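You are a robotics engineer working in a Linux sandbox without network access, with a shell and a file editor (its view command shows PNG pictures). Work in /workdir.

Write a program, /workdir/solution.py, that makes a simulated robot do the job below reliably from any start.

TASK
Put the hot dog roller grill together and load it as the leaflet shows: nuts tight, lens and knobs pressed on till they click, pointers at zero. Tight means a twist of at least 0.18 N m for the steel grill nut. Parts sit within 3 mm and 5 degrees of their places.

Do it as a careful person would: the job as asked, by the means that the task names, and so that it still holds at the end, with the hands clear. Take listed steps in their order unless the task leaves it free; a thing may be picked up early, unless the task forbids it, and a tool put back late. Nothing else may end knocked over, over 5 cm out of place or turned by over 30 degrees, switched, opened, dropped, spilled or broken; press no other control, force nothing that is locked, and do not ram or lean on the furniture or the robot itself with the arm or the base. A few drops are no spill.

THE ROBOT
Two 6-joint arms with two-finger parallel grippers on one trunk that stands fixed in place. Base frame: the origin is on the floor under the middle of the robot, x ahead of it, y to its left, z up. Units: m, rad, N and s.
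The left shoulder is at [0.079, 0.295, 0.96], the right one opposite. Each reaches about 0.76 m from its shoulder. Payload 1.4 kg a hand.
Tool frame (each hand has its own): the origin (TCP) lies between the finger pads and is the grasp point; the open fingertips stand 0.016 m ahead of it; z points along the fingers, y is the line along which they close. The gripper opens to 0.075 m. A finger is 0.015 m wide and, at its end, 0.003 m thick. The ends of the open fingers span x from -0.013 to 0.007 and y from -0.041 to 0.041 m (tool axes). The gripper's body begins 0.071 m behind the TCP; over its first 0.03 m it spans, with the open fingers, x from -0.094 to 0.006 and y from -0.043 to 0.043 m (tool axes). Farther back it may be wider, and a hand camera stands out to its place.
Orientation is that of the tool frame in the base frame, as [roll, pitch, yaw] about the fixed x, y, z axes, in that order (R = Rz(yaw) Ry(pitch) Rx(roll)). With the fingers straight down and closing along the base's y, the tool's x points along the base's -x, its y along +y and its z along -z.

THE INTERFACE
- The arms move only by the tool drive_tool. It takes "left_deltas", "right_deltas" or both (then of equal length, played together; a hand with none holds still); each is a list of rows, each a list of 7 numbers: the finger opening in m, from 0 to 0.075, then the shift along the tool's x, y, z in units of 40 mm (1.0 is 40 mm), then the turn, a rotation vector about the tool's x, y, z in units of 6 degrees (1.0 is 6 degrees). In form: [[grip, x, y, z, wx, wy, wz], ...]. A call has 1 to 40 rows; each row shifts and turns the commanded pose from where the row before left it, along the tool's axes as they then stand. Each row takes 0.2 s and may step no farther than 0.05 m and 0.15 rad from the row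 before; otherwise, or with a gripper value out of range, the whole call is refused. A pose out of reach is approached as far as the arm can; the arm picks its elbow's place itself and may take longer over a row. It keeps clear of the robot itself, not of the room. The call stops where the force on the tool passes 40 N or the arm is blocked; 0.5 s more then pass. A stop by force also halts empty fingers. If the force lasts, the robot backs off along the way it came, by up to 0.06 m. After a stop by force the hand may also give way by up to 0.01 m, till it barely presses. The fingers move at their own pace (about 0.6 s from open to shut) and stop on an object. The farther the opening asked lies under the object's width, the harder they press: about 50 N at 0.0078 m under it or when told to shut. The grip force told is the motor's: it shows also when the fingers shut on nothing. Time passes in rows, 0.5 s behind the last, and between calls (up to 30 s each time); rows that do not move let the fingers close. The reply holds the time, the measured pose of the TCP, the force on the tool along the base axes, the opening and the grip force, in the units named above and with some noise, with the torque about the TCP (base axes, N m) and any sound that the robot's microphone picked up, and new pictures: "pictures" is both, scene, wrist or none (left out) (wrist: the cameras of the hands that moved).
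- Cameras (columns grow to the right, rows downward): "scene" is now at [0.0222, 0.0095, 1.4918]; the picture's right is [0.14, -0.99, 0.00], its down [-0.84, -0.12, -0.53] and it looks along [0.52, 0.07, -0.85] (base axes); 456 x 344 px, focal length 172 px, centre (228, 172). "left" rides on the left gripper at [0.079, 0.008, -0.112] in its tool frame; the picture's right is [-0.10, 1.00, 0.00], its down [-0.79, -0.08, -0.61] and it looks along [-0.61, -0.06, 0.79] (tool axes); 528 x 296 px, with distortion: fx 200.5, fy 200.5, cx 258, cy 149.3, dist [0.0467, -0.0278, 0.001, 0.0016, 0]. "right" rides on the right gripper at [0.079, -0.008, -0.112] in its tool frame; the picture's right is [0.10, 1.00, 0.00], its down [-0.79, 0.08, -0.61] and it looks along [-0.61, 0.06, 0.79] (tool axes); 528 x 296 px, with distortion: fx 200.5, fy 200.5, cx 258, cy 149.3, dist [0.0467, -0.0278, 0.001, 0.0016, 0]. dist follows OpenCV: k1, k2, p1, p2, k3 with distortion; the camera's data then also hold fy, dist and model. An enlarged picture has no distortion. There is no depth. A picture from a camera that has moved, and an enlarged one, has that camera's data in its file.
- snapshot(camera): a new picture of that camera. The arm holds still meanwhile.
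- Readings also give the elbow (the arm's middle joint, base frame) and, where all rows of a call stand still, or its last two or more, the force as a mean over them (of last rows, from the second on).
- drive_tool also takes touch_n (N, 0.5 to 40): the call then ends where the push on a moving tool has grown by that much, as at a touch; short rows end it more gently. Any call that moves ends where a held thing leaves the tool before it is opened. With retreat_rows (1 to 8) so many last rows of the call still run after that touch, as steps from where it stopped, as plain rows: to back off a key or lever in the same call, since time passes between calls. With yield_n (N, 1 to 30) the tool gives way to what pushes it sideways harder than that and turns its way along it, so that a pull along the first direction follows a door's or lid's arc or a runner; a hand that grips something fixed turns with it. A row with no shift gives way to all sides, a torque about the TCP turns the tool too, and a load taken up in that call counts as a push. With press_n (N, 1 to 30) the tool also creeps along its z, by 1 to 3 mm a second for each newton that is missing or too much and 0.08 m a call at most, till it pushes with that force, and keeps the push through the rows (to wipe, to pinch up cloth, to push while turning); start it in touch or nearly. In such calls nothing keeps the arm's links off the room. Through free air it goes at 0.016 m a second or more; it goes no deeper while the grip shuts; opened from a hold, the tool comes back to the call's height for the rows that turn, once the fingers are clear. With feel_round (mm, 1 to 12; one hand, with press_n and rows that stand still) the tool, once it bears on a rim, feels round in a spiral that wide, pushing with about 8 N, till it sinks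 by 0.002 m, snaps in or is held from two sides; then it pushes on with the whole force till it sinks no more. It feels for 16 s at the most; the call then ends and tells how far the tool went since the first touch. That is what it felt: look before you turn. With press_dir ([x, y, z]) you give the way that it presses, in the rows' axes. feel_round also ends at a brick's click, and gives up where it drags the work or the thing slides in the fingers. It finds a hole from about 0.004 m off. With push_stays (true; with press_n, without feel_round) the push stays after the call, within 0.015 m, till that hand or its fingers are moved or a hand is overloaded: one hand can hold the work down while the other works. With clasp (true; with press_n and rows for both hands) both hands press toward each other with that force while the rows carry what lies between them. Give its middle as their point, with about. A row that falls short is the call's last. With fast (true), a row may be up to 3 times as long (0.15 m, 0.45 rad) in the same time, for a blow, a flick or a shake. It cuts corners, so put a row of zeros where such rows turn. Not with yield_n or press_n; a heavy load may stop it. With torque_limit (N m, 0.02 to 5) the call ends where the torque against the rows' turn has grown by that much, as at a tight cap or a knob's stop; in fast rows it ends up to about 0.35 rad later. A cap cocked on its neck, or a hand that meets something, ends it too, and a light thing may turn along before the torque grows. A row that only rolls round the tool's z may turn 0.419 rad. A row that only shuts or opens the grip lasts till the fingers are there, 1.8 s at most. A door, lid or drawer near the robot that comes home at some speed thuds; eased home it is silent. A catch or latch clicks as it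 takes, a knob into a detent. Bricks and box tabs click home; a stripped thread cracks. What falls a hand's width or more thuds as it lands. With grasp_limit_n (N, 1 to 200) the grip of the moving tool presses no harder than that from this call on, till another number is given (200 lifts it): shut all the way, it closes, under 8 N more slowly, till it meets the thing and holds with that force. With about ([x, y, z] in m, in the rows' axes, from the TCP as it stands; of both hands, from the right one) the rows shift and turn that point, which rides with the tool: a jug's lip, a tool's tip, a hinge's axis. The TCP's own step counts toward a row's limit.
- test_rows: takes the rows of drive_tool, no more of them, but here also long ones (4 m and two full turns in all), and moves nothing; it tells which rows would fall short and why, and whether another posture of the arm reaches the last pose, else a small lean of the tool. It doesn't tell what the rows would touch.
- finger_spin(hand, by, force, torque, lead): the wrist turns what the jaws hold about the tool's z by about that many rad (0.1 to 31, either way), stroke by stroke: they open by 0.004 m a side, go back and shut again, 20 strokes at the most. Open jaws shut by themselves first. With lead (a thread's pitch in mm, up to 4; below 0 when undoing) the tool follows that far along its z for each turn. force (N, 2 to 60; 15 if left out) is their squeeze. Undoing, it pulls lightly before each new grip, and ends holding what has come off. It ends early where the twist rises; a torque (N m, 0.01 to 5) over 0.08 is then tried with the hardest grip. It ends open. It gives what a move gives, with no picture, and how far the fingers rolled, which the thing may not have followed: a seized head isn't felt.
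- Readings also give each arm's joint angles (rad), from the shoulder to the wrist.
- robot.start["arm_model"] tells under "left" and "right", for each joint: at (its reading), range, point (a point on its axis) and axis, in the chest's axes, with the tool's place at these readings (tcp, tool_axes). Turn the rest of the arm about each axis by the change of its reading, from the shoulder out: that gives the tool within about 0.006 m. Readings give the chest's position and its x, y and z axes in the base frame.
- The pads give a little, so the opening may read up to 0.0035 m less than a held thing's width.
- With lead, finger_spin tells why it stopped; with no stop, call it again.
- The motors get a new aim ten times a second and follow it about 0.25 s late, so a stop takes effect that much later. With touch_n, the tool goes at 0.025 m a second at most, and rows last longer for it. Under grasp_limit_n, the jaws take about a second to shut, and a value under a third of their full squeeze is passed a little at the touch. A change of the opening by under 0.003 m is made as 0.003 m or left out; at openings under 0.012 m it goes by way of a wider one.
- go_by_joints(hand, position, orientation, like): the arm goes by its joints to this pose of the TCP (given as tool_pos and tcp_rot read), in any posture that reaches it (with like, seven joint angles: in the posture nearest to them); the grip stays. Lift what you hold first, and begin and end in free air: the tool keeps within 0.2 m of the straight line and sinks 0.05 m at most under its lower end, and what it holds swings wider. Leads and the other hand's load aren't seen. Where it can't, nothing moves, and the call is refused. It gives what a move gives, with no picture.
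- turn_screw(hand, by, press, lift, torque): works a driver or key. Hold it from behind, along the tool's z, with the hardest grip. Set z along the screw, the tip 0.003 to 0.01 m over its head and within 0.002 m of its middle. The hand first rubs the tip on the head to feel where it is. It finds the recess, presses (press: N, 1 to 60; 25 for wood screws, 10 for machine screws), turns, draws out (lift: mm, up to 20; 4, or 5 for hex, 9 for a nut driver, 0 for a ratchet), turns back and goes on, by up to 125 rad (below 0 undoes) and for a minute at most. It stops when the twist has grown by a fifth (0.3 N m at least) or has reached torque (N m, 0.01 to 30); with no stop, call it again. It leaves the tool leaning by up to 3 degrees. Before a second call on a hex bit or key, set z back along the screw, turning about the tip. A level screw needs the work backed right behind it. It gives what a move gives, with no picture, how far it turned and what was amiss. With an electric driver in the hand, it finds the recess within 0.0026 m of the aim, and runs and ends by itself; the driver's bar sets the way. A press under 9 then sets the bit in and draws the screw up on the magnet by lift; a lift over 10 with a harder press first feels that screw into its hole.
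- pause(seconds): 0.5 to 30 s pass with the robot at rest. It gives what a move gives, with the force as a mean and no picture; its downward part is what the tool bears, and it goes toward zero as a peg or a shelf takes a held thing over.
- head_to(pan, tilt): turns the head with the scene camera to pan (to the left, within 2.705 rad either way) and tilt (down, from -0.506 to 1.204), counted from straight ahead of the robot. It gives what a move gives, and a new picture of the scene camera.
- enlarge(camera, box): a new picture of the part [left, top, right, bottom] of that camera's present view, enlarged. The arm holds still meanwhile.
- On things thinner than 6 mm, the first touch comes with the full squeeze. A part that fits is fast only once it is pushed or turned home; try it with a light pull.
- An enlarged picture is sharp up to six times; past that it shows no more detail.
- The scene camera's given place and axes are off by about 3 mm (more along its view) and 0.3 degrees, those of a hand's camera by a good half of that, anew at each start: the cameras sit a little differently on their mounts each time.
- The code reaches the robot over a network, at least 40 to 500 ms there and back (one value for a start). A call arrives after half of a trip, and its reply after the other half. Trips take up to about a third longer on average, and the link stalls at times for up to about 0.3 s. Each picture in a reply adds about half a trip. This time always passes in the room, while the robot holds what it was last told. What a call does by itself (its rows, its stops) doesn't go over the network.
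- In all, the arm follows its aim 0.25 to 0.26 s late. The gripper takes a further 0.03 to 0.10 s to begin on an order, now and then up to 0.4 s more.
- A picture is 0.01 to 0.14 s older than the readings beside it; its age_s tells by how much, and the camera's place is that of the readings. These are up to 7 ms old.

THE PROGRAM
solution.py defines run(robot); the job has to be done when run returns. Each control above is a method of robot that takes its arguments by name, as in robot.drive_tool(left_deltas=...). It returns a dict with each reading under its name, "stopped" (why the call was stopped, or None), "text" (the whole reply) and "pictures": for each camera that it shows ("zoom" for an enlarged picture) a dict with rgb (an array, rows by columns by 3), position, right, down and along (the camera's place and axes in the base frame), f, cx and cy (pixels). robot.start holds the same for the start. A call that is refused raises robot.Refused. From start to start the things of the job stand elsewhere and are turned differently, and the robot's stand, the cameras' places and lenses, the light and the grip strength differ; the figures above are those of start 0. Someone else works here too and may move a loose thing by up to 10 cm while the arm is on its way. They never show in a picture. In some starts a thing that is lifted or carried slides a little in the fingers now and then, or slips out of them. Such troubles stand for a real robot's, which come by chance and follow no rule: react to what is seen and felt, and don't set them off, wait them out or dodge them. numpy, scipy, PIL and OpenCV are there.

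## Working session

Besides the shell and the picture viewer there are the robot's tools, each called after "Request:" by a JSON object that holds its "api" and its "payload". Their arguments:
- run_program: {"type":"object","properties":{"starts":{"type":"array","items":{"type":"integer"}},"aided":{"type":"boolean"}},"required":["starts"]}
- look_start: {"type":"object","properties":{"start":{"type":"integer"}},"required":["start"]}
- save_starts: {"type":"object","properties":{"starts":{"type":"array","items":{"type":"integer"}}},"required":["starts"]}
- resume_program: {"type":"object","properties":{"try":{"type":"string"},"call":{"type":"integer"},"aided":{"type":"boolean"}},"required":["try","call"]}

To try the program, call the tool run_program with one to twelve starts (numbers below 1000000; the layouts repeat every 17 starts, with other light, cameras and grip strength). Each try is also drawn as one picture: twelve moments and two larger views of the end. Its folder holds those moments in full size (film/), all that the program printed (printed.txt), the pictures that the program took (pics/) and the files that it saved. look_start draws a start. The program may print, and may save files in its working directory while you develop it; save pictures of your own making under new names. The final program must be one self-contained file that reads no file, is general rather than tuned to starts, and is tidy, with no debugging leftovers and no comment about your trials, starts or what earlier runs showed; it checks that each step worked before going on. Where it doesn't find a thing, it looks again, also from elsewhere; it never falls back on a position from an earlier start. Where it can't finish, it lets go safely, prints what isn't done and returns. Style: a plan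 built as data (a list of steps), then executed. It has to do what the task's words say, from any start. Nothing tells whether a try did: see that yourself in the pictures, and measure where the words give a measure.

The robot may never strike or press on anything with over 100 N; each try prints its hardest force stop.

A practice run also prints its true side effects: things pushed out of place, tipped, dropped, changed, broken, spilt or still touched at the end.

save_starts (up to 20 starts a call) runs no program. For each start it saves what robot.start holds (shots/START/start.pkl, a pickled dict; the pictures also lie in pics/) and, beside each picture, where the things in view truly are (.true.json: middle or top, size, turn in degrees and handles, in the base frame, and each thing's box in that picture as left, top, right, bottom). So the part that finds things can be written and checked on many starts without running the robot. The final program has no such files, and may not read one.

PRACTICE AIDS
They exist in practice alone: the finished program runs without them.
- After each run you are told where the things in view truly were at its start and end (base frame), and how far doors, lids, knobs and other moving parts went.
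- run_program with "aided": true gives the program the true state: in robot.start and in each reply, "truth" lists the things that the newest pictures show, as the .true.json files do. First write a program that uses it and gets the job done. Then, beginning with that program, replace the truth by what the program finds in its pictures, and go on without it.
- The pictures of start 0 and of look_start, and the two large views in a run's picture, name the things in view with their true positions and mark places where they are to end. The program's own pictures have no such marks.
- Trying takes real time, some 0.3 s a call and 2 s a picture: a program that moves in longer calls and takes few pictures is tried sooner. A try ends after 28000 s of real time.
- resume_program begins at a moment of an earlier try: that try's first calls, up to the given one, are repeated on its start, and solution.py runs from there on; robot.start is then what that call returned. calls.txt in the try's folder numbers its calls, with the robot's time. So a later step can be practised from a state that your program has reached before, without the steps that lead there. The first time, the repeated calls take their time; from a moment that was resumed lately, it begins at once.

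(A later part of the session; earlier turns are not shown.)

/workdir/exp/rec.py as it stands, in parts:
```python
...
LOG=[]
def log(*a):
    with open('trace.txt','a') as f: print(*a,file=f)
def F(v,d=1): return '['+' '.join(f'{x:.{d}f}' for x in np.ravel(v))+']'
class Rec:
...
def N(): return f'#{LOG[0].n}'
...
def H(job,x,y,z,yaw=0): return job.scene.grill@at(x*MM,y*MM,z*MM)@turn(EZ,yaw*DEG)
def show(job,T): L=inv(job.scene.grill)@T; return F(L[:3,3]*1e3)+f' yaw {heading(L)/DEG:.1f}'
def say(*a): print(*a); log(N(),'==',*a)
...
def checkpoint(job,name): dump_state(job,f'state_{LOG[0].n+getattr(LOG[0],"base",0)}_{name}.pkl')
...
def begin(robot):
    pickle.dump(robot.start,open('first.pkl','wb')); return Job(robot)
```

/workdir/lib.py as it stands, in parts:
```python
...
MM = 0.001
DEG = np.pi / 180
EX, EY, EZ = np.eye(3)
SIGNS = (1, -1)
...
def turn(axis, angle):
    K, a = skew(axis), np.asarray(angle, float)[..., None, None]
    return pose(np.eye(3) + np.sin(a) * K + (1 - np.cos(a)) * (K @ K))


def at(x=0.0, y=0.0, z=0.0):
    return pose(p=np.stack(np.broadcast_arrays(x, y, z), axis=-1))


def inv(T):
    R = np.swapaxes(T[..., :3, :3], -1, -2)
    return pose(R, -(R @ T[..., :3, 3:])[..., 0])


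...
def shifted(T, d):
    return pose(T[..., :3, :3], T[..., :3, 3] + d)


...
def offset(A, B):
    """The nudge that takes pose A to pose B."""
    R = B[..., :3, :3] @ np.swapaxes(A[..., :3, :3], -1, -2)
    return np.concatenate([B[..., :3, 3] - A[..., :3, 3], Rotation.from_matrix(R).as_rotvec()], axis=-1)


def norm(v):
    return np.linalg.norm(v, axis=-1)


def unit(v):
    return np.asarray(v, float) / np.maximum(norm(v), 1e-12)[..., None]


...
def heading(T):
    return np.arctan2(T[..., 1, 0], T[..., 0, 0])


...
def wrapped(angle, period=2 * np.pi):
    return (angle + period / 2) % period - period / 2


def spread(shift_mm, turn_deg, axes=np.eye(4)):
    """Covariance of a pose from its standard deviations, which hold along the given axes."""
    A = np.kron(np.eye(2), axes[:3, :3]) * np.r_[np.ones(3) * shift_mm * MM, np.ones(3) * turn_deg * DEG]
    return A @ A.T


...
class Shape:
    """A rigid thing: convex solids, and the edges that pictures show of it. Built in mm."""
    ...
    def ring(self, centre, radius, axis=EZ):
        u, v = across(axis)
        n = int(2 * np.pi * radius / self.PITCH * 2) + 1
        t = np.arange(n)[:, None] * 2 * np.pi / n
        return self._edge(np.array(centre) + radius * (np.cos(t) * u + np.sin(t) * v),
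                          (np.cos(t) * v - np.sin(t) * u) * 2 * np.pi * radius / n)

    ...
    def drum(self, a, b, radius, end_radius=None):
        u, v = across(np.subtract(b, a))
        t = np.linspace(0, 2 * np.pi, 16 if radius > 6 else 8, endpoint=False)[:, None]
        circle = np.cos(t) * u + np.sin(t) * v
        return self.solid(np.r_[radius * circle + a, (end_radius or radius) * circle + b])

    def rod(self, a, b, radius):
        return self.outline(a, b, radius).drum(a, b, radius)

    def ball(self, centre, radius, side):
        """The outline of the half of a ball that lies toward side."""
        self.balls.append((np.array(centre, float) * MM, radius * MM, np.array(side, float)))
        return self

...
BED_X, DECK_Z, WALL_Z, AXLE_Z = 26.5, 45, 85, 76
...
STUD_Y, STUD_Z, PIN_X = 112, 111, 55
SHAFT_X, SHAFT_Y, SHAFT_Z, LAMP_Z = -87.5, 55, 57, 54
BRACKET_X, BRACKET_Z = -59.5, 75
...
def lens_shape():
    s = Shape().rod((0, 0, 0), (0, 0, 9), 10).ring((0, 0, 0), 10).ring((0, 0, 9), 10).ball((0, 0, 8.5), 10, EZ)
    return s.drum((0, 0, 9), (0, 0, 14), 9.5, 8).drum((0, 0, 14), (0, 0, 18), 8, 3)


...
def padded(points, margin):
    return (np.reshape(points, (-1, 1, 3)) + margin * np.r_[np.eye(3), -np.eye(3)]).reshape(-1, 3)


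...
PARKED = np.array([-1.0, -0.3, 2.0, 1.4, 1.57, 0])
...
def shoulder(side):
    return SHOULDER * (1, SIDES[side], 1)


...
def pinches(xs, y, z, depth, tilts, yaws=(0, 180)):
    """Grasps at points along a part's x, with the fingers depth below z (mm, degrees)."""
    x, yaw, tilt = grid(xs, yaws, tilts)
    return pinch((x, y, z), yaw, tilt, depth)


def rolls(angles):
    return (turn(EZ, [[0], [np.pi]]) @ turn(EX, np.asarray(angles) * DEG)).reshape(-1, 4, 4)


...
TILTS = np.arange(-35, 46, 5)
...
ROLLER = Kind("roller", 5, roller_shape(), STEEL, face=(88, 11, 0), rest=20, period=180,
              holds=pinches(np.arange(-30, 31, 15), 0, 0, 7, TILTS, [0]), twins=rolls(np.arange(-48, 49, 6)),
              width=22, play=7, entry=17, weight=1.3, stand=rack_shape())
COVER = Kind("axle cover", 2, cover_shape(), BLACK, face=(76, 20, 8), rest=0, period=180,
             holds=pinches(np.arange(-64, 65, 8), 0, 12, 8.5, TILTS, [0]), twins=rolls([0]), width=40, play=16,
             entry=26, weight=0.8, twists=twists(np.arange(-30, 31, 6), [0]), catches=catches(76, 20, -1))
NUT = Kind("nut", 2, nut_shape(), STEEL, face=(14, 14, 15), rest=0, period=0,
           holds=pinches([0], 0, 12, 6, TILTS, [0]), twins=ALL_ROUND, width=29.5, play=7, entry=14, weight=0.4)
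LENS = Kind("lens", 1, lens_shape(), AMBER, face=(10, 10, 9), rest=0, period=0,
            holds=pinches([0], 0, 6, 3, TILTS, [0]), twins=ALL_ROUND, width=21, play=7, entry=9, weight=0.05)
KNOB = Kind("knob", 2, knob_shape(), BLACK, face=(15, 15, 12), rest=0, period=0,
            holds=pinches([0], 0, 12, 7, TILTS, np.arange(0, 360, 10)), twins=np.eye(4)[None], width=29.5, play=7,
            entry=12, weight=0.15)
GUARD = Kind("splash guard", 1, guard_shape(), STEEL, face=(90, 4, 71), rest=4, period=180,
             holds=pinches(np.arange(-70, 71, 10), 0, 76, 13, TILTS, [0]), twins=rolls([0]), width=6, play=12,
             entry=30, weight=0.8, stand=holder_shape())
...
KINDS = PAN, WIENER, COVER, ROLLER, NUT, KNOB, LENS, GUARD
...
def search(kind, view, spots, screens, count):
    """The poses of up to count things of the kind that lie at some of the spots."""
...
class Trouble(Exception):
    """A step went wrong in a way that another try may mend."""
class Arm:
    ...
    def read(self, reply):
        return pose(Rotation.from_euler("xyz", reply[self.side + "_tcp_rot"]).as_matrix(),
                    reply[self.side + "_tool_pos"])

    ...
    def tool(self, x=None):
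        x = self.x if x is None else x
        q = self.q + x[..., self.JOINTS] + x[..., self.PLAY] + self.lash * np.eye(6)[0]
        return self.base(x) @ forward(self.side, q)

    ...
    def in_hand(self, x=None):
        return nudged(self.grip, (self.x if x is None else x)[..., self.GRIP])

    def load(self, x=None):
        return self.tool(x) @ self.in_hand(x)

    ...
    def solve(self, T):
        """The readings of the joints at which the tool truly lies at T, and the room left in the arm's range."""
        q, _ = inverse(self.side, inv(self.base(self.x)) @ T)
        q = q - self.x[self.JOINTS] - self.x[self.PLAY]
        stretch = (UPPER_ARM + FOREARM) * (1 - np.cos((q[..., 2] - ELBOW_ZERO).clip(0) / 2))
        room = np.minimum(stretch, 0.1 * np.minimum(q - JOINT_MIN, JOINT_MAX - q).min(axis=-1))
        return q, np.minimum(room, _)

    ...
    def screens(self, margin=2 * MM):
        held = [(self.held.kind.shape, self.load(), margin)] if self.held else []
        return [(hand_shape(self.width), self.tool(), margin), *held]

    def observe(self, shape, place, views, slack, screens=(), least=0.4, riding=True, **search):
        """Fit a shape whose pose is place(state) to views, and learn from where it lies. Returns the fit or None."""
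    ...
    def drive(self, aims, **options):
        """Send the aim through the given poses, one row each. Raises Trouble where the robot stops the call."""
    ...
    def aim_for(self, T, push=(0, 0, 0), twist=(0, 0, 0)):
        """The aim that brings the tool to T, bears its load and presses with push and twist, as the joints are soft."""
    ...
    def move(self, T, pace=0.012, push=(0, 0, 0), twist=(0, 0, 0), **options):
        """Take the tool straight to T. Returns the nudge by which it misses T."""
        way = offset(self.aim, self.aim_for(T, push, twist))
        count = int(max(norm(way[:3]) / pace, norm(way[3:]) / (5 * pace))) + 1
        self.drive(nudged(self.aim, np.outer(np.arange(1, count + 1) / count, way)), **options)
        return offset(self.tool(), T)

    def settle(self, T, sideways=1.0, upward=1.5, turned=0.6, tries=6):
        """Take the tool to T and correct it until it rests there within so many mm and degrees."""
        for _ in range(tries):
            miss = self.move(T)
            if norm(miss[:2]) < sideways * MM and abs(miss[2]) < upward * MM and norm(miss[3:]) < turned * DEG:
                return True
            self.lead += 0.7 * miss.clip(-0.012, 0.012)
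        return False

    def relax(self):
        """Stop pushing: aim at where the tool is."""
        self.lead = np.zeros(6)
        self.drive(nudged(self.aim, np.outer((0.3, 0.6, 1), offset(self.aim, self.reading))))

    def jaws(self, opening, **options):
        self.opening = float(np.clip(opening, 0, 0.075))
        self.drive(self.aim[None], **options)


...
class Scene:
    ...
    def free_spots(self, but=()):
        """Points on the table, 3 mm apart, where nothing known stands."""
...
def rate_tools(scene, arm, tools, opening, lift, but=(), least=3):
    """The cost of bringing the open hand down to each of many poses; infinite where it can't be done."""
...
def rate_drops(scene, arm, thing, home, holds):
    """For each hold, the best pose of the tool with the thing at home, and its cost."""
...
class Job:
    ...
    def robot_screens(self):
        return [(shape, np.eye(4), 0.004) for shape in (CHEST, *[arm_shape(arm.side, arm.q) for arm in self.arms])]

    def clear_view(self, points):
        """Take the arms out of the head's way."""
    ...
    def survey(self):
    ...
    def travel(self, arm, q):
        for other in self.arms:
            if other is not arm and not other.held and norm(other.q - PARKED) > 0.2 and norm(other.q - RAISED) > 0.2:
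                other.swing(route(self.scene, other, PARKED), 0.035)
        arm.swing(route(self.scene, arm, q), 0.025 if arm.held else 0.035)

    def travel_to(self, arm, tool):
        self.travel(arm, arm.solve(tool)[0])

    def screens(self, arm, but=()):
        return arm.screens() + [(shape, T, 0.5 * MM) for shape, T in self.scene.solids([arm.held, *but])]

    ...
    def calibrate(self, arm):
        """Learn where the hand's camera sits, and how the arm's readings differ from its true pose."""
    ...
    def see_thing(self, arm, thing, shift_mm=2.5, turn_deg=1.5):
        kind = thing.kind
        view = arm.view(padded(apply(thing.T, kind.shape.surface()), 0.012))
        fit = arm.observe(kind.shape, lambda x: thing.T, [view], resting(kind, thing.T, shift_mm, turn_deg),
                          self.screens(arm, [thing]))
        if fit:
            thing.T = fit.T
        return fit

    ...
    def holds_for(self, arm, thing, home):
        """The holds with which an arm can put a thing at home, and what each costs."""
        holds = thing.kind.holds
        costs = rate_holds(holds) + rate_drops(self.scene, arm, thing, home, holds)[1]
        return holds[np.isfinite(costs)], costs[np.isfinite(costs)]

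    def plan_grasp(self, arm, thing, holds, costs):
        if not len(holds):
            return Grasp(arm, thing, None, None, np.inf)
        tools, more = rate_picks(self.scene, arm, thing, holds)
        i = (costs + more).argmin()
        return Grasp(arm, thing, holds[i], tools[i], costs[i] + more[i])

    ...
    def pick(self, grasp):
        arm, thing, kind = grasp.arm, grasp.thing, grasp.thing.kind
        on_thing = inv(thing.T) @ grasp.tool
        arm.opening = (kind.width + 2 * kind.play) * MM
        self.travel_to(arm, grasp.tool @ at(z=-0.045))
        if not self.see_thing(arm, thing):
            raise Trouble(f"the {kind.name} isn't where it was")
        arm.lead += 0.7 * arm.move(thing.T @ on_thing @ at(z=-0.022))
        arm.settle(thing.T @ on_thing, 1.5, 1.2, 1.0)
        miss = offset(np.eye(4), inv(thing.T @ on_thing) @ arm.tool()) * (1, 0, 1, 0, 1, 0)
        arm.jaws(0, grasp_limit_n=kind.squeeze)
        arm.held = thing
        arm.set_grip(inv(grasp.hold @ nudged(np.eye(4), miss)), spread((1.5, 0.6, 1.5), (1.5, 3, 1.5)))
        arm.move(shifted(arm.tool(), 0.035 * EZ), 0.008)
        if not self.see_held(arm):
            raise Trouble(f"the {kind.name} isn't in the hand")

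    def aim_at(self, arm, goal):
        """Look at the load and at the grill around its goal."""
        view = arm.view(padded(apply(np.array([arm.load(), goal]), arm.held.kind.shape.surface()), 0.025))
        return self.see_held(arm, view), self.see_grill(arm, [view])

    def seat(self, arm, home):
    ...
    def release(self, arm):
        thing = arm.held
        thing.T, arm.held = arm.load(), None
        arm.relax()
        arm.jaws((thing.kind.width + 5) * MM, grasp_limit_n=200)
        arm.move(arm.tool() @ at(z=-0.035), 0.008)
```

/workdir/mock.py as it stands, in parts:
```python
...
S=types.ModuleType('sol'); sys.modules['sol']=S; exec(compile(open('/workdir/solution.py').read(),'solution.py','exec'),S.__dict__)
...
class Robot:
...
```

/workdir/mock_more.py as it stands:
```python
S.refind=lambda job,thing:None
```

```bash
cd /workdir; sed -n '/roller left 4.8 True/,/roller left 4.3 True/p' runs/015_start9/trace.txt | cut -c1-175 | sed 's/lead.*F/F/'; grep -h "SEE l roller" runs/015_start9/trace.txt | cut -c1-150; ls runs/015_start9/*.pkl
```

```text
#154 == roller left 4.8 True [26.0 0.4 75.4] yaw -89.9 265 43
#155  swing l q [-12 35 96 36 89 -13] miss [-1.0 0.0 -1.9 -0.4 0.4 0.3] t 271
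#156 SEE l roller ok share 0.41 n 123 off [-1.3 -0.4 -0.7 -0.0 0.2 1.2] sd [1.59 0.19 0.84 0.43 0.33 0.14] tool [0.7 0.2 0.6 0.0 -0.1 -0.0] 0.3s
#157   mv l way [4 1 -25] miss [-0.6 0.6 -2.9 -0.2 0.3 0.6] F [-0.5 -0.7 0.2] M [-0.02 0.03 -0.01] w 36.0
#158   mv l way [5 1 -24] miss [2.8 0.5 1.2 0.1 -0.4 0.0] F [-1.1 0.0 0.4] M [-0.01 0.05 -0.01] w 36.0
#159   mv l way [3 1 1] miss [0.8 -0.8 0.7 0.1 -0.2 -0.1] F [-1.2 0.2 -0.2] M [0.02 0.00 0.00] w 36.0
#160  jaws l 0.0 -> 21.1 f 51 moved [1.0 0.5 0.2 0.1 0.0 0.3] F [-1.2 -0.3 -0.2]
#161   mv l way [0 0 35] miss [1.5 -0.4 4.9 0.2 -0.6 -0.3] F [-0.4 0.0 -2.2] M [0.02 0.01 0.01] w 21.1
#162 SEE l roller ok share 0.89 n 85 off [0.2 -0.0 0.5 0.0 -0.4 -1.1] sd [1.47 0.18 0.51 1.50 0.48 0.13] tool [-0.0 0.0 0.0 0.0 -0.0 -0.0] 0.0s
#163  swing l q [36 45 82 13 100 -68] miss [9.1 -4.2 10.8 -1.1 -2.4 0.2] t 284
#164 SEE l roller ok share 0.61 n 83 off [0.0 -0.2 -0.2 0.0 -0.0 0.1] sd [0.29 1.46 0.41 0.38 1.50 0.27] tool [0.0 -0.0 -0.0 -0.0 0.0 -0.0] 0.3s
#164 SEE l grill ok share 0.71 n 329 off [0.5 0.6 0.3 -0.1 -0.1 0.3] sd [0.10 0.25 0.28 0.13 0.09 0.05] tool [-0.2 -0.7 -0.3 0.1 0.1 -0.3] 0.4s
#165   mv l way [3 -2 -12] miss [-0.1 0.7 -3.8 0.3 0.1 0.1] F [1.8 -1.4 -0.6] M [0.03 -0.04 -0.04] w 20.8
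#166   mv l way [-0 1 -11] miss [0.7 -0.5 -0.2 0.2 0.1 -0.0] F [1.3 -0.9 -0.6] M [0.03 0.05 0.01] w 20.8
#167 SEE l roller ok share 0.50 n 83 off [0.0 -0.1 -0.1 0.0 -0.0 0.1] sd [0.29 1.46 0.39 0.38 1.50 0.27] tool [0.0 -0.0 -0.0 0.0 -0.0 -0.0] 0.3s
#167 SEE l grill ok share 0.68 n 329 off [0.1 0.7 -0.1 0.1 -0.0 0.1] sd [0.10 0.22 0.22 0.11 0.08 0.05] tool [-0.0 -0.6 0.1 -0.1 0.0 -0.1] 0.4s
#168   mv l way [1 0 -1] miss [0.9 -0.7 0.4 -0.0 -0.0 -0.1] F [-1.1 -0.1 -1.0] M [-0.05 0.00 0.00] w 20.8
#169   mv l way [1 -1 0] miss [0.9 -0.8 1.3 -0.2 -0.0 -0.1] F [-1.2 0.5 -1.2] M [0.01 0.00 0.01] w 20.8
#170   mv l way [1 -1 1] miss [0.9 0.7 0.3 -0.1 0.0 -0.1] F [0.5 0.2 -2.1] M [-0.01 -0.04 -0.02] w 20.8
#171   mv l way [1 1 0] miss [0.3 0.4 0.5 -0.1 0.0 0.1] F [-2.1 0.6 -1.7] M [-0.01 0.00 -0.02] w 20.8
#172   mv l way [0 0 -9] miss [-1.2 -0.2 -7.0 -0.3 0.4 -0.1] F [-1.7 -0.3 0.3] M [0.16 0.08 0.13] w 21.1 push [0.0 0.0 0.0]
#173   mv l way [-1 -0 -7] miss [-1.9 -0.8 -6.3 -0.3 0.8 -0.3] F [-1.3 0.3 1.5] M [0.01 0.02 0.13] w 20.8 push [-0.0 -0.0 -1.2]
#174   mv l way [-2 -1 -7] miss [-1.9 -0.8 -6.7 -0.2 0.8 -0.4] F [-1.9 -0.7 4.0] M [0.01 0.03 0.17] w 20.8 push [-0.0 -0.0 -2.4]
#175   mv l way [-2 -1 -7] miss [-1.7 -0.5 -6.6 -0.2 0.7 -0.3] F [-2.2 1.9 4.1] M [-0.05 -0.02 0.09] w 20.8 push [-0.0 -0.0 -3.6]
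#176   mv l way [-2 -1 -7] miss [-1.5 -1.1 -6.4 -0.1 0.8 -0.5] F [-4.0 2.0 5.1] M [0.00 -0.08 0.09] w 20.8 push [-0.0 -0.0 -4.8]
#177   mv l way [-2 -1 24] miss [0.9 -0.6 7.9 -0.4 -0.5 0.3] F [-2.2 0.9 -2.1] M [0.01 0.00 0.01] w 20.8
#178 SEE l roller FAIL share 0.29 n 83 off [-0.0 -0.0 0.1 0.1 0.0 0.0] sd [0.27 1.45 0.40 0.37 1.50 0.26] tool [0.0 0.0 0.0 0.0 0.0 0.0] 0.3s
#178 SEE l grill ok share 0.67 n 332 off [-0.5 -1.2 0.5 -0.0 -0.0 -0.1] sd [0.10 0.21 0.24 0.11 0.08 0.05] tool [0.5 1.1 -0.5 0.0 0.0 0.1] 0.4s
#179   mv l way [0 -2 -3] miss [-2.5 0.1 -4.5 0.2 0.3 0.1] F [0.6 -0.4 -0.2] M [0.03 0.03 -0.02] w 20.8
#180   mv l way [-2 0 -11] miss [0.2 -1.8 2.5 -0.1 -0.2 0.0] F [-0.8 0.4 -0.8] M [0.04 0.01 0.05] w 20.8
#181   mv l way [0 -2 2] miss [0.5 -0.8 2.2 -0.3 -0.3 0.2] F [-1.2 1.6 -0.4] M [-0.01 -0.03 0.02] w 20.8
#182 SEE l roller ok share 0.38 n 83 off [-0.0 -0.1 -0.1 0.0 -0.0 -0.0] sd [0.27 1.45 0.38 0.37 1.50 0.26] tool [-0.0 -0.0 -0.0 0.0 0.0 -0.0] 0.3s
#182 SEE l grill ok share 0.68 n 343 off [-0.2 -0.4 0.1 0.0 -0.0 -0.0] sd [0.09 0.18 0.20 0.10 0.08 0.05] tool [0.2 0.4 -0.1 -0.0 0.0 0.0] 0.4s
#183   mv l way [0 -1 1] miss [0.3 -0.8 2.2 -0.3 -0.3 0.2] F [-0.4 0.6 -1.2] M [0.02 0.03 -0.02] w 20.8
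#184   mv l way [0 -1 2] miss [0.8 -0.2 1.9 -0.1 -0.2 -0.0] F [-0.1 0.6 -1.1] M [-0.01 0.02 -0.02] w 20.8
#185   mv l way [1 -0 2] miss [0.5 -0.1 2.0 -0.1 -0.2 -0.1] F [-0.6 0.6 -1.1] M [0.03 0.01 -0.01] w 20.8
#186   mv l way [0 -0 -8] miss [-0.8 0.8 -4.6 0.2 0.2 -0.1] F [-1.1 0.2 0.2] M [-0.17 0.03 -0.14] w 20.8 push [0.0 0.0 0.0]
#187   mv l way [-1 1 -7] miss [-0.6 1.6 -5.1 0.6 0.4 -0.0] F [-1.7 0.9 1.7] M [-0.18 0.02 -0.07] w 20.8 push [-0.0 -0.0 -1.2]
#188   mv l way [-1 2 -7] miss [1.8 0.7 4.7 -0.2 -0.7 0.6] F [0.5 -0.1 -1.3] M [-0.03 -0.03 -0.12] w 20.8 push [-0.0 -0.0 -2.4]
#190  jaws l 27.0 -> 27.1 f 0 moved [0.1 0.2 -0.0 -0.0 0.0 0.1] F [-0.9 0.9 0.0]
#191   mv l way [-22 9 25] miss [-1.2 -0.2 3.4 -0.0 -0.1 -0.1] F [1.1 -0.7 -0.5] M [-0.02 0.00 0.00] w 27.1
#191 == roller left 4.3 True [-5.4 -0.8 76.9] yaw -90.6 316 48
#83 SEE l roller ok share 0.74 n 124 off [-0.7 -1.2 -2.4 -0.2 0.3 -0.2] sd [0.60 0.11 0.74 0.52 0.38 0.09] tool [0.6 1.2 2.2 0.2 -0.3 0.0] 0.3s
#88 SEE l roller ok share 0.76 n 192 off [-0.1 0.2 -0.1 -0.0 0.3 0.1] sd [0.17 0.16 0.49 1.50 0.33 0.11] tool [-0.0 0.0 -0.0 0.0 0.0 0.0] 0.0s
#90 SEE l roller ok share 0.66 n 179 off [0.0 -0.0 -0.1 0.0 0.0 0.0] sd [0.20 0.14 0.36 0.22 1.50 0.12] tool [-0.0 -0.0 -0.0 -0.0 0.0 -0.0] 0.3s
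#94 SEE l roller ok share 0.76 n 180 off [0.1 0.0 -0.1 0.1 0.0 0.0] sd [0.16 0.11 0.28 0.17 1.50 0.10] tool [0.0 -0.0 -0.0 0.0 -0.0 0.0] 0.0s
#110 SEE l roller ok share 0.81 n 118 off [-1.0 2.6 -0.5 0.1 0.2 -0.1] sd [1.52 0.15 0.63 0.43 0.33 0.09] tool [0.5 -0.5 0.5 -0.1 -0.1 -0.0] 0.3s
#116 SEE l roller ok share 0.83 n 87 off [-0.1 -0.2 -0.3 -0.1 0.6 -0.2] sd [1.47 0.15 0.49 1.50 0.44 0.13] tool [-0.0 -0.0 -0.0 -0.0 0.0 0.0] 0.0s
#118 SEE l roller ok share 0.82 n 85 off [0.0 -0.0 0.1 0.1 0.0 0.1] sd [0.25 1.45 0.37 0.33 1.50 0.22] tool [0.0 0.0 0.0 0.0 -0.0 -0.0] 0.0s
#122 SEE l roller ok share 0.76 n 85 off [-0.1 0.1 0.1 0.1 0.0 0.1] sd [0.24 1.44 0.34 0.32 1.50 0.21] tool [-0.0 0.0 0.0 0.0 -0.0 -0.0] 0.0s
#134 SEE l roller ok share 0.60 n 118 off [-2.7 1.6 -0.8 0.1 0.3 -0.4] sd [1.46 0.15 0.70 0.41 0.32 0.11] tool [1.2 -0.2 0.7 -0.1 -0.2 0.0] 0.3s
#140 SEE l roller ok share 0.91 n 86 off [-0.1 -0.2 -0.4 -0.0 0.2 0.2] sd [1.46 0.14 0.44 1.50 0.40 0.12] tool [-0.0 -0.0 -0.0 -0.0 0.0 0.0] 0.0s
#142 SEE l roller ok share 0.91 n 85 off [0.0 -0.1 0.2 0.1 0.0 0.1] sd [0.19 1.44 0.32 0.30 1.50 0.16] tool [0.0 0.0 0.0 0.0 -0.0 -0.0] 0.0s
#145 SEE l roller ok share 0.77 n 85 off [0.0 -0.1 -0.1 -0.0 -0.0 -0.0] sd [0.17 1.42 0.30 0.28 1.50 0.15] tool [0.0 -0.0 -0.0 -0.0 -0.0 -0.0] 0.0s
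#156 SEE l roller ok share 0.41 n 123 off [-1.3 -0.4 -0.7 -0.0 0.2 1.2] sd [1.59 0.19 0.84 0.43 0.33 0.14] tool [0.7 0.2 0.6 0.0 -0.1 -0.0] 0.3s
#162 SEE l roller ok share 0.89 n 85 off [0.2 -0.0 0.5 0.0 -0.4 -1.1] sd [1.47 0.18 0.51 1.50 0.48 0.13] tool [-0.0 0.0 0.0 0.0 -0.0 -0.0] 0.0s
#164 SEE l roller ok share 0.61 n 83 off [0.0 -0.2 -0.2 0.0 -0.0 0.1] sd [0.29 1.46 0.41 0.38 1.50 0.27] tool [0.0 -0.0 -0.0 -0.0 0.0 -0.0] 0.3s
#167 SEE l roller ok share 0.50 n 83 off [0.0 -0.1 -0.1 0.0 -0.0 0.1] sd [0.29 1.46 0.39 0.38 1.50 0.27] tool [0.0 -0.0 -0.0 0.0 -0.0 -0.0] 0.3s
#178 SEE l roller FAIL share 0.29 n 83 off [-0.0 -0.0 0.1 0.1 0.0 0.0] sd [0.27 1.45 0.40 0.37 1.50 0.26] tool [0.0 0.0 0.0 0.0 0.0 0.0] 0.3s
#182 SEE l roller ok share 0.38 n 83 off [-0.0 -0.1 -0.1 0.0 -0.0 -0.0] sd [0.27 1.45 0.38 0.37 1.50 0.26] tool [-0.0 -0.0 -0.0 0.0 0.0 -0.0] 0.3s
#193 SEE l roller ok share 0.75 n 125 off [-1.4 1.3 0.6 0.0 0.1 0.0] sd [0.44 0.12 0.75 0.39 0.37 0.10] tool [0.0 -0.1 -0.5 -0.0 0.0 -0.0] 0.0s
#199 SEE l roller ok share 0.70 n 149 off [0.3 -0.3 -1.4 -0.1 0.6 -0.3] sd [0.28 0.17 0.39 1.50 0.25 0.12] tool [0.0 -0.0 -0.1 0.0 0.0 -0.0] 0.3s
#201 SEE l roller ok share 0.76 n 133 off [-0.0 -0.0 -0.1 0.0 -0.0 -0.0] sd [0.13 0.22 0.31 0.17 1.50 0.09] tool [0.0 -0.0 -0.0 0.0 -0.0 -0.0] 0.0s
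#205 SEE l roller ok share 0.73 n 134 off [0.0 0.1 0.1 0.0 0.0 0.0] sd [0.11 0.19 0.26 0.14 1.50 0.07] tool [0.0 0.0 0.0 -0.0 -0.0 0.0] 0.0s
runs/015_start9/first.pkl
runs/015_start9/log.pkl
runs/015_start9/state_108_roller.pkl
runs/015_start9/state_132_roller.pkl
runs/015_start9/state_13_pan.pkl
runs/015_start9/state_154_roller.pkl
runs/015_start9/state_191_roller.pkl
runs/015_start9/state_216_cover.pkl
runs/015_start9/state_257_cover.pkl
runs/015_start9/state_72_roller.pkl
```

```bash
cd /workdir && python3 - <<'EOF'
import re
def sub(path,a,b,n=1):
    s=open(path).read(); assert s.count(a)>=1,(path,a); open(path,'w').write(s.replace(a,b) if n==0 else s.replace(a,b,n))
sub('src/f_kinds.py','holds=pinches(np.arange(-30, 31, 15), 0, 0, 7, TILTS, [0]), twins=rolls(np.arange(-48, 49, 6))','holds=pinches((-32, -24), 0, 0, 7, TILTS, [0]), twins=rolls(np.arange(-48, 49, 6))')
sub('src/c_kit.py','''    s = Shape().rod((0, 0, 0), (0, 0, 9), 10).ring((0, 0, 0), 10).ring((0, 0, 9), 10).ball((0, 0, 8.5), 10, EZ)
    return s.drum((0, 0, 9), (0, 0, 14), 9.5, 8).drum((0, 0, 14), (0, 0, 18), 8, 3)''','''    s = Shape().rod((0, 0, 0), (0, 0, 9), 10.8).ring((0, 0, 0), 10.8).ball((0, 0, 9), 10.8, EZ)
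    return s.drum((0, 0, 9), (0, 0, 15), 10.3, 8.5).drum((0, 0, 15), (0, 0, 19), 8.5, 3)''')
sub('src/g_arm.py','''    def settle(self''','''    def follow(self, poses, push=(0, 0, 0), twist=(0, 0, 0), **options):
        """Take the tool through the poses. Returns the nudge by which it misses the last one."""
        self.drive(np.array([self.aim_for(T, push, twist) for T in poses]), **options)
        return offset(self.tool(), poses[-1])

    def above(self, T, height):
        """The pose of the tool that high over T, drawn in toward the shoulder where the arm is too short for it."""
        T = shifted(T, height * unit(EZ - T[2, 1] * T[:3, 1]))
        inward = unit((shoulder(self.side) - T[:3, 3]) * (1, 1, 0))
        return shifted(T, np.clip(0.004 - self.solve(T)[1], 0, 0.3 * height) * inward)

    def settle(self''')
sub('src/j_job.py','self.travel_to(arm, grasp.tool @ at(z=-0.045))','self.travel_to(arm, arm.above(grasp.tool, 0.045))')
sub('src/j_job.py','arm.lead += 0.7 * arm.move(thing.T @ on_thing @ at(z=-0.022))','arm.lead += 0.7 * arm.move(arm.above(thing.T @ on_thing, 0.02)).clip(-0.006, 0.006)')
sub('src/j_job.py','arm.move(shifted(arm.tool(), 0.035 * EZ), 0.008)','arm.move(arm.above(arm.tool(), 0.035), 0.008)')
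sub('src/j_job.py','arm.move(arm.tool() @ at(z=-0.035), 0.008)','arm.move(arm.above(arm.tool(), 0.035), 0.008)')
sub('src/j_job.py','self.screens(arm, [thing]))\n        if fit:','self.screens(arm, [thing]), 0.3)\n        if fit:')
EOF
cat > exp/common.py <<'EOF'
def which(robot):
    import glob
    for f in glob.glob('/workdir/shots/*/start.pkl'):
        s=pickle.load(open(f,'rb'))
        if norm(np.subtract(s['left_tool_pos'],robot.start['left_tool_pos']))+norm(s['pictures']['scene']['position']-np.array(robot.start['pictures']['scene']['position']))<0.0015: return int(f.split('/')[-2])
def refind(job,thing):
    job.clear_view(padded(thing.T[:3,3],0.08)); sc=job.scene
    view=job.head.view(padded(thing.T[:3,3],0.17)); spots=sc.free_spots([thing]); spots=spots[norm(spots[:,:2]-thing.T[:2,3])<0.12]
    Ts=search(thing.kind,view,spots,[(s,T,0.002) for s,T in sc.fixtures[:2]]+job.robot_screens(),1)
    if Ts: thing.T=Ts[0]
def take(job,kind,home,keep=None):
    sc=job.scene; loose=[t for t in sc.things if t.kind is kind and not t.placed]
    for attempt in range(5):
        hs={a:job.holds_for(a,loose[0],home) for a in job.arms}
        if keep: hs={a:(h[keep(h)],c[keep(h)]) for a,(h,c) in hs.items()}
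        g=min([job.plan_grasp(a,t,*hs[a]) for a in job.arms for t in loose],key=lambda g:g.cost)
        if not g.arm.calibrated: job.calibrate(g.arm); continue
        try:
            log(N(),'grasp',kind.name,g.arm.side,f'cost {g.cost:.1f} tilt {np.arccos(-g.hold[2,2])/DEG:.0f}',show(job,g.thing.T)); job.pick(g)
            if g.arm.width<(kind.width-4.5)*MM or g.arm.reply[g.arm.side+'_gripper_force']<1: raise Trouble('lost')
            return g.arm
        except Trouble as e:
            say('trouble',e); g.arm.held=None; g.arm.jaws(0.06); g.arm.move(g.arm.above(g.arm.tool(),0.04)); refind(job,g.thing)
def approach(job,arm,goal):
    kind=arm.held.kind
    over=lambda h:shifted(goal,h*MM*EZ)@inv(arm.in_hand())
    job.travel_to(arm,over(kind.entry+24)); job.aim_at(arm,goal)
    arm.lead+=0.8*arm.move(over(kind.entry+11)); arm.settle(over(kind.entry+4),1.5,2.5,0.8,3); job.aim_at(arm,goal); arm.settle(over(kind.entry+3),0.6,2.5,0.5)
    return over
def goal_for(job,arm,home):
    thing=arm.held; arm.held=None; tool,cost=rate_drops(job.scene,arm,thing,home,inv(arm.in_hand())[None]); arm.held=thing
    return home@thing.kind.twins[norm(offset(home@thing.kind.twins,tool[0]@arm.in_hand())).argmin()]
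def snap(job,arm,name,pts):
    v=arm.view(pts); cv2.imwrite(f'z_{LOG[0].n:04d}_{name}.jpg',v.rgb[:,:,::-1]); return v
def hsnap(job,name,pts):
    v=job.head.view(pts); cv2.imwrite(f'z_{LOG[0].n:04d}_{name}.jpg',v.rgb[:,:,::-1]); return v
EOF
cat > exp/e12.py <<'EOF'
def nut_test(job,j):
    home=H(job,BED_X,j*STUD_Y,97); arm=take(job,NUT,home,lambda h:np.abs(np.arccos(-h[:,2,2])/DEG-35)<3); nut=arm.held
    hold=inv(arm.in_hand()); angles=np.arange(-180,180,5)*DEG; arm.held=None
    tools=home@turn(EZ,angles)@hold; c=rate_tools(job.scene,arm,tools,50,20,[nut],6); arm.held=nut
    mid=angles[np.argmax(arm.solve(tools)[1])]; rel=wrapped(angles-mid); ok=rel[np.isfinite(c)]; hi,lo=min(ok.max(),50*DEG),max(ok.min(),-50*DEG); say('range',F([ok.min()/DEG,ok.max()/DEG],0))
    goal=home@turn(EZ,mid+hi); checkpoint(job,'nutheld'); over=approach(job,arm,goal); h=NUT.entry+3
    for push in (0,1,2,3):
        miss=arm.move(over(h-5),0.003,push=-push*EZ); h=h-5-miss[2]/MM; say('push',push,f'h {h:.1f}')
    snap(job,arm,'nut',padded(arm.load()[:3,3],0.03)); checkpoint(job,'nuton')
    for k in range(16):
        hold=inv(arm.in_hand()); M=[]
        for a,b in zip(np.linspace(hi,lo,4),np.linspace(hi,lo,4)[1:]):
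            arm.follow(shifted(home,h*MM*EZ)@turn(EZ,mid+np.linspace(a,b,7)[1:])@hold,push=-2*EZ); L=inv(home)@arm.load(); h=L[2,3]/MM; M.append(arm.moment[2])
            log(N(),'turn',F(L[:3,3]*1e3),'lag',F(wrapped(heading(L)-mid-b)/DEG),'tilt',F(L[:2,2]/DEG),'F',F(arm.force),'M',F(arm.moment,2),f'w {arm.width*1e3:.1f}')
            if abs(arm.moment[2])>0.3: break
        tight=abs(arm.moment[2])>0.3
        nut.T=arm.load(); arm.held=None; arm.relax(); arm.jaws(0.052)
        arm.follow(shifted(home,h*MM*EZ)@turn(EZ,mid+np.linspace(b,hi,15)[1:])@hold)
        nut.T=shifted(home,h*MM*EZ); v=snap(job,arm,'nut',padded(nut.T[:3,3],0.035))
        fit=arm.observe(NUT.shape,lambda x:nut.T,[v],spread((0.3,0.3,2),(1,1,0.01)),job.screens(arm,[nut]),0.3)
        hs=(inv(home)@fit.T)[2,3]/MM if fit else h
        print(k,f'h {h:.1f} seen {hs:.1f} M',F(M,2)); h=hs
        if tight: break
        arm.settle(shifted(home,h*MM*EZ)@turn(EZ,mid+hi)@hold,1.5,1.2,1.5,3); arm.jaws(0,grasp_limit_n=20); arm.held=nut
    arm.held=None; arm.jaws(0.052); arm.move(arm.above(arm.tool(),0.04)); nut.placed=True
def press_test(job,kind,home):
    arm=take(job,kind,home,lambda h:np.abs(np.arccos(-h[:,2,2])/DEG-12)<4); thing=arm.held; goal=goal_for(job,arm,home)
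    over=approach(job,arm,goal); h=kind.entry+3; hs=[]
    for push in (0,1,2,3,5,7,10,13,16,19,22,25,28):
        miss=arm.move(over(max(h-5,0)),0.004,push=-push*EZ); h=max(h-5,0)-miss[2]/MM; hs.append(h)
        if 'click' in arm.reply['text']: say('click at',push); break
    say(kind.name,'h',F(hs)); snap(job,arm,'press',padded(arm.load()[:3,3],0.03)); job.release(arm); thing.placed=True; job.see_thing(arm,thing); say(show(job,thing.T))
def run(robot):
    n=which(robot); robot=Rec(robot); job=begin(robot); job.survey(); sc=job.scene
    say(n,[sum(t.kind is k for t in sc.things) for k in KINDS])
    if n in (10,5):
        home=H(job,BED_X,STUD_Y,WALL_Z); arm=take(job,COVER,home); t=arm.held; say(job.seat(arm,home)); job.release(arm); t.placed=True; checkpoint(job,'cover')
        nut_test(job,1)
    else:
        checkpoint(job,'surveyed')
        press_test(job,LENS,H(job,SHAFT_X,0,DECK_Z))
        for j in SIGNS: press_test(job,KNOB,H(job,SHAFT_X,j*SHAFT_Y,DECK_Z))
        home=H(job,BRACKET_X,0,DECK_Z,90); arm=take(job,GUARD,home); t=arm.held; say(job.seat(arm,home)); job.release(arm); t.placed=True; say(show(job,t.T))
    for a in job.arms: job.travel(a,PARKED)
    hsnap(job,'end',padded(H(job,0,0,60)[:3,3],0.16))
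EOF
cat > mk.sh <<'EOF'
sh mklib.sh; cat lib.py exp/rec.py exp/common.py exp/$1.py > solution.py; python3 -c "import ast;ast.parse(open('solution.py').read())"
EOF
sh mk.sh e12; cat >> mock_more.py <<'EOF'
S.which=lambda r:START
S.hsnap=lambda *a:None
_d=Robot.drive_tool
def drive_tool(s,**k):
    r=_d(s,**k); r['left_gripper_force']=r['right_gripper_force']=50; return r
Robot.drive_tool=drive_tool; Robot.shut=0.04
EOF
export OMP_NUM_THREADS=1 OPENBLAS_NUM_THREADS=1; python3 mock.py 10 7 2>&1 | cut -c1-150 | grep -v "^[0-9]* h " | tail -30
```

```text
solution.py:190: RuntimeWarning: divide by zero encountered in scalar divide
  k = min(radius / norm(out), 1.0)
START 10
10 [1, 4, 2, 5, 2, 2, 1, 1]
True
range [-55 60]
push 0 h 12.4
push 1 h 2.4
push 2 h -12.9
push 3 h -33.5
START 7
7 [1, 4, 2, 5, 2, 2, 1, 1]
lens h [7.0 -1.8 -7.6 -11.4 -18.9 -26.3 -37.1 -47.6 -57.8 -67.6 -77.2 -86.4 -95.2]
[-158.5 47.9 -50.4] yaw -29.8
knob h [10.1 1.8 -6.7 -10.1 -16.8 -23.4 -33.2 -42.8 -52.2 -61.4 -70.4 -79.1 -87.7]
[-142.7 91.8 -41.9] yaw 0.5
knob h [10.1 1.6 -7.1 -10.7 -17.8 -24.8 -35.2 -45.4 -55.4 -65.1 -74.7 -84.0 -93.2]
[-141.3 -95.0 -47.3] yaw -0.6
True
[-62.4 -3.2 39.4] yaw 89.9
```

Request:
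{"api": "run_program", "payload": {"starts": [10,7,11]}}

```text
start 10: the program ran to its end; ended at 395 s after 263 calls; force stops 0; side effects: none; picture: runs/016_start10/film.png
truly, at the start (base frame, m): roller grill middle [0.57, 0.015, 0.795], turned -90.0 degrees; black drip pan middle [0.734, -0.371, 0.748], turned 57.0 degrees; grill roller middle [0.49, 0.433, 0.76], turned -6.0 degrees; grill roller middle [0.484, 0.383, 0.76], turned -6.0 degrees; grill roller middle [0.479, 0.333, 0.76], turned -6.0 degrees; grill roller middle [0.473, 0.284, 0.76], turned -6.0 degrees; grill roller middle [0.468, 0.232, 0.76], turned -6.0 degrees; axle cover middle [0.7, 0.452, 0.746], turned -71.0 degrees; axle cover middle [0.7, 0.307, 0.746], turned -123.0 degrees; splash guard middle [0.478, -0.389, 0.782], turned -4.0 degrees; smoked wiener middle [0.485, -0.169, 0.756], turned -1.0 degrees; smoked wiener middle [0.484, -0.219, 0.756], turned -1.0 degrees; smoked wiener middle [0.483, -0.272, 0.756], turned -1.0 degrees; smoked wiener middle [0.483, -0.319, 0.756], turned -1.0 degrees; steel grill nut middle [0.363, 0.164, 0.749], turned -26.0 degrees; grill knob middle [0.43, 0.023, 0.751], turned -82.0 degrees
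truly, at the end (base frame, m): roller grill middle [0.569, 0.015, 0.795], turned -90.0 degrees; black drip pan middle [0.734, -0.371, 0.748], turned 57.0 degrees; grill roller middle [0.49, 0.433, 0.76], turned -6.0 degrees; grill roller middle [0.484, 0.383, 0.76], turned -6.0 degrees; grill roller middle [0.479, 0.333, 0.76], turned -6.0 degrees; grill roller middle [0.473, 0.284, 0.76], turned -6.0 degrees; grill roller middle [0.468, 0.232, 0.76], turned -6.0 degrees; axle cover middle [0.758, 0.434, 0.746], turned -72.0 degrees; axle cover middle [0.596, 0.127, 0.831], turned -89.0 degrees; splash guard middle [0.478, -0.389, 0.782], turned -4.0 degrees; smoked wiener middle [0.485, -0.169, 0.756], turned -1.0 degrees; smoked wiener middle [0.484, -0.219, 0.756], turned -1.0 degrees; smoked wiener middle [0.483, -0.272, 0.756], turned -1.0 degrees; smoked wiener middle [0.483, -0.319, 0.756], turned -1.0 degrees; steel grill nut middle [0.363, 0.164, 0.749], turned -26.0 degrees; grill knob middle [0.43, 0.023, 0.751], turned -82.0 degrees
10 [1, 4, 2, 5, 2, 2, 1, 1]
trouble the axle cover isn't in the hand
True
solution.py:190: RuntimeWarning: divide by zero encountered in scalar divide
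  k = min(radius / norm(out), 1.0)
range [-50 55]
push 0 h 13.9
push 1 h 6.2
push 2 h 5.2
push 3 h 5.0
0 h 6.4 seen 6.2 M [0.02 0.03 0.05]
1 h 1.9 seen 4.4 M [0.03 0.03 0.06]
2 h 1.2 seen 4.1 M [-0.01 0.04 -0.02]
3 h 3.9 seen 4.6 M [0.04 0.03 0.02]
4 h 2.7 seen 4.0 M [0.04 0.01 0.05]
5 h 1.5 seen 2.9 M [0.06 0.01 0.05]
6 h 2.4 seen 3.7 M [0.05 0.01 0.04]
7 h 2.6 seen 3.3 M [0.04 0.02 0.04]
8 h -1.3 seen 1.7 M [0.07 0.04 0.06]
9 h 0.6 seen 1.8 M [0.04 0.06 -0.02]
10 h 1.7 seen 2.2 M [0.06 0.05 -0.05]
11 h 0.4 seen 1.6 M [0.03 0.06 0.07]
12 h -3.3 seen 0.1 M [0.05 0.06 0.00]
13 h 0.5 seen 0.9 M [0.02 0.03 0.07]
14 h -0.1 seen 0.5 M [0.02 0.03 -0.02]
15 h -4.5 seen -1.2 M [0.06 0.06 0.07]

start 7: the program ran to its end; ended at 236 s after 164 calls; force stops 0; side effects: none; picture: runs/016_start7/film.png
truly, at the start (base frame, m): roller grill middle [0.57, 0.015, 0.795], turned -90.0 degrees; black drip pan middle [0.678, -0.287, 0.748], turned -165.0 degrees; grill roller middle [0.477, 0.396, 0.76], turned -1.0 degrees; grill roller middle [0.476, 0.346, 0.76], turned -1.0 degrees; grill roller middle [0.475, 0.296, 0.76], turned -1.0 degrees; grill roller middle [0.475, 0.246, 0.76], turned -1.0 degrees; grill roller middle [0.474, 0.194, 0.76], turned -1.0 degrees; axle cover middle [0.635, 0.252, 0.746], turned 9.0 degrees; axle cover middle [0.744, 0.392, 0.746], turned -163.0 degrees; splash guard middle [0.454, -0.39, 0.782], turned 4.0 degrees; smoked wiener middle [0.445, -0.169, 0.756], turned 0.0 degrees; smoked wiener middle [0.445, -0.219, 0.756], turned 0.0 degrees; smoked wiener middle [0.445, -0.272, 0.756], turned 0.0 degrees; smoked wiener middle [0.445, -0.319, 0.756], turned 0.0 degrees; steel grill nut middle [0.409, 0.143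, 0.749], turned -99.0 degrees; grill knob middle [0.402, 0.078, 0.751], turned 98.0 degrees
truly, at the end (base frame, m): roller grill middle [0.569, 0.015, 0.795], turned -90.0 degrees; black drip pan middle [0.678, -0.287, 0.748], turned -165.0 degrees; grill roller middle [0.477, 0.396, 0.76], turned -1.0 degrees; grill roller middle [0.476, 0.346, 0.76], turned -1.0 degrees; grill roller middle [0.475, 0.296, 0.76], turned -1.0 degrees; grill roller middle [0.475, 0.246, 0.76], turned -1.0 degrees; grill roller middle [0.474, 0.194, 0.76], turned -1.0 degrees; axle cover middle [0.635, 0.252, 0.746], turned 9.0 degrees; axle cover middle [0.744, 0.392, 0.746], turned -163.0 degrees; splash guard middle [0.51, 0.014, 0.825], turned 90.0 degrees; smoked wiener middle [0.445, -0.169, 0.756], turned 0.0 degrees; smoked wiener middle [0.445, -0.219, 0.756], turned 0.0 degrees; smoked wiener middle [0.445, -0.272, 0.756], turned 0.0 degrees; smoked wiener middle [0.445, -0.319, 0.756], turned 0.0 degrees; steel grill nut middle [0.409, 0.143, 0.749], turned -99.0 degrees; grill knob middle [0.482, 0.07, 0.796], turned -91.0 degrees
7 [1, 4, 2, 5, 2, 2, 1, 1]
solution.py:190: RuntimeWarning: divide by zero encountered in scalar divide
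  k = min(radius / norm(out), 1.0)
lens h [8.8 5.3 1.2 1.3 0.9 0.4 -0.1 -1.0 -1.4 -2.5 -3.5 -4.9 -6.0]
[-85.5 -0.4 39.0] yaw -19.7
knob h [11.1 6.3 1.5 1.3 1.0 1.0 -0.2 -0.6 -1.7 -2.2 -3.7 -4.9 -6.2]
[-87.9 60.4 38.9] yaw -0.4
knob h [12.2 3.1 1.9 1.9 1.3 1.1 0.2 -0.6 -1.3 -2.8 -3.6 -5.5 -6.4]
[-89.1 -59.3 38.7] yaw -0.4
True
[-60.3 -0.3 45.6] yaw 90.2

start 11: the program crashed; ended at 77 s after 49 calls; force stops 0; side effects: griller body is still touched; griller lens is still touched; picture: runs/016_start11/film.png
truly, at the start (base frame, m): roller grill middle [0.57, 0.015, 0.795], turned -90.0 degrees; black drip pan middle [0.689, -0.293, 0.748], turned -166.0 degrees; grill roller middle [0.481, 0.425, 0.76], turned 1.0 degrees; grill roller middle [0.482, 0.375, 0.76], turned 1.0 degrees; grill roller middle [0.483, 0.325, 0.76], turned 1.0 degrees; grill roller middle [0.484, 0.275, 0.76], turned 1.0 degrees; grill roller middle [0.486, 0.223, 0.76], turned 1.0 degrees; axle cover middle [0.634, 0.302, 0.746], turned 3.0 degrees; axle cover middle [0.711, 0.344, 0.746], turned 179.0 degrees; splash guard middle [0.483, -0.403, 0.782], turned 11.0 degrees; smoked wiener middle [0.465, -0.159, 0.756], turned -3.0 degrees; smoked wiener middle [0.462, -0.209, 0.756], turned -3.0 degrees; smoked wiener middle [0.459, -0.262, 0.756], turned -3.0 degrees; smoked wiener middle [0.456, -0.309, 0.756], turned -3.0 degrees; steel grill nut middle [0.408, 0.158, 0.749], turned 178.0 degrees; grill knob middle [0.387, 0.103, 0.751], turned -4.0 degrees
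truly, at the end (base frame, m): roller grill middle [0.57, 0.015, 0.795], turned -90.0 degrees; black drip pan middle [0.689, -0.293, 0.748], turned -166.0 degrees; grill roller middle [0.481, 0.425, 0.76], turned 1.0 degrees; grill roller middle [0.482, 0.375, 0.76], turned 1.0 degrees; grill roller middle [0.483, 0.325, 0.76], turned 1.0 degrees; grill roller middle [0.484, 0.275, 0.76], turned 1.0 degrees; grill roller middle [0.486, 0.223, 0.76], turned 1.0 degrees; axle cover middle [0.634, 0.302, 0.746], turned 3.0 degrees; axle cover middle [0.711, 0.344, 0.746], turned 179.0 degrees; splash guard middle [0.483, -0.403, 0.782], turned 11.0 degrees; smoked wiener middle [0.465, -0.159, 0.756], turned -3.0 degrees; smoked wiener middle [0.462, -0.209, 0.756], turned -3.0 degrees; smoked wiener middle [0.459, -0.262, 0.756], turned -3.0 degrees; smoked wiener middle [0.456, -0.309, 0.756], turned -3.0 degrees; steel grill nut middle [0.408, 0.158, 0.749], turned 178.0 degrees; grill knob middle [0.387, 0.103, 0.751], turned -4.0 degrees
11 [1, 4, 2, 5, 2, 2, 1, 1]
solution.py:190: RuntimeWarning: divide by zero encountered in scalar divide
  k = min(radius / norm(out), 1.0)
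lens h [8.3 1.6 0.1 -0.1 -0.3 -0.8 -2.0 -2.6 -4.3 -5.2 -5.9 -8.3 -9.1]
Traceback (most recent call last):
  File "solution.py", line 1622, in run
    press_test(job,LENS,H(job,SHAFT_X,0,DECK_Z))
    ~~~~~~~~~~^^^^^^^^^^^^^^^^^^^^^^^^^^^^^^^^^^
  File "solution.py", line 1613, in press_test
    say(kind.name,'h',F(hs)); snap(job,arm,'press',padded(arm.load()[:3,3],0.03)); job.release(arm); thing.placed=True; job.see_thing(arm,thing); say(show(job,thing.T))
                                                                                   ~~~~~~~~~~~^^^^^
  File "solution.py", line 1465, in release
    arm.relax()
    ~~~~~~~~~^^
  File "solution.py", line 1029, in relax
    self.drive(nudged(self.aim, np.outer((0.3, 0.6, 1), offset(self.aim, self.reading))))
    ~~~~~~~~~~^^^^^^^^^^^^^^^^^^^^^^^^^^^^^^^^^^^^^^^^^^^^^^^^^^^^^^^^^^^^^^^^^^^^^^^^^^^
  File "solution.py", line 965, in drive
    self.note(self.robot.drive_tool(**{self.side + "_deltas": rows[i:i + 40].tolist()}, **options))
              ~~~~~~~~~~~~~~~~~~~~~^^^^^^^^^^^^^^^^^^^^^^^^^^^^^^^^^^^^^^^^^^^^^^^^^^^^^^^^^^^^^^^
  File "solution.py", line 1487, in call
    r=getattr(s.r,name)(**k); s.n+=1; s.dump(name,k,r); s.t=r.get('t',s.t)
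Refused: row 3 steps farther than a row can; nothing moved
```

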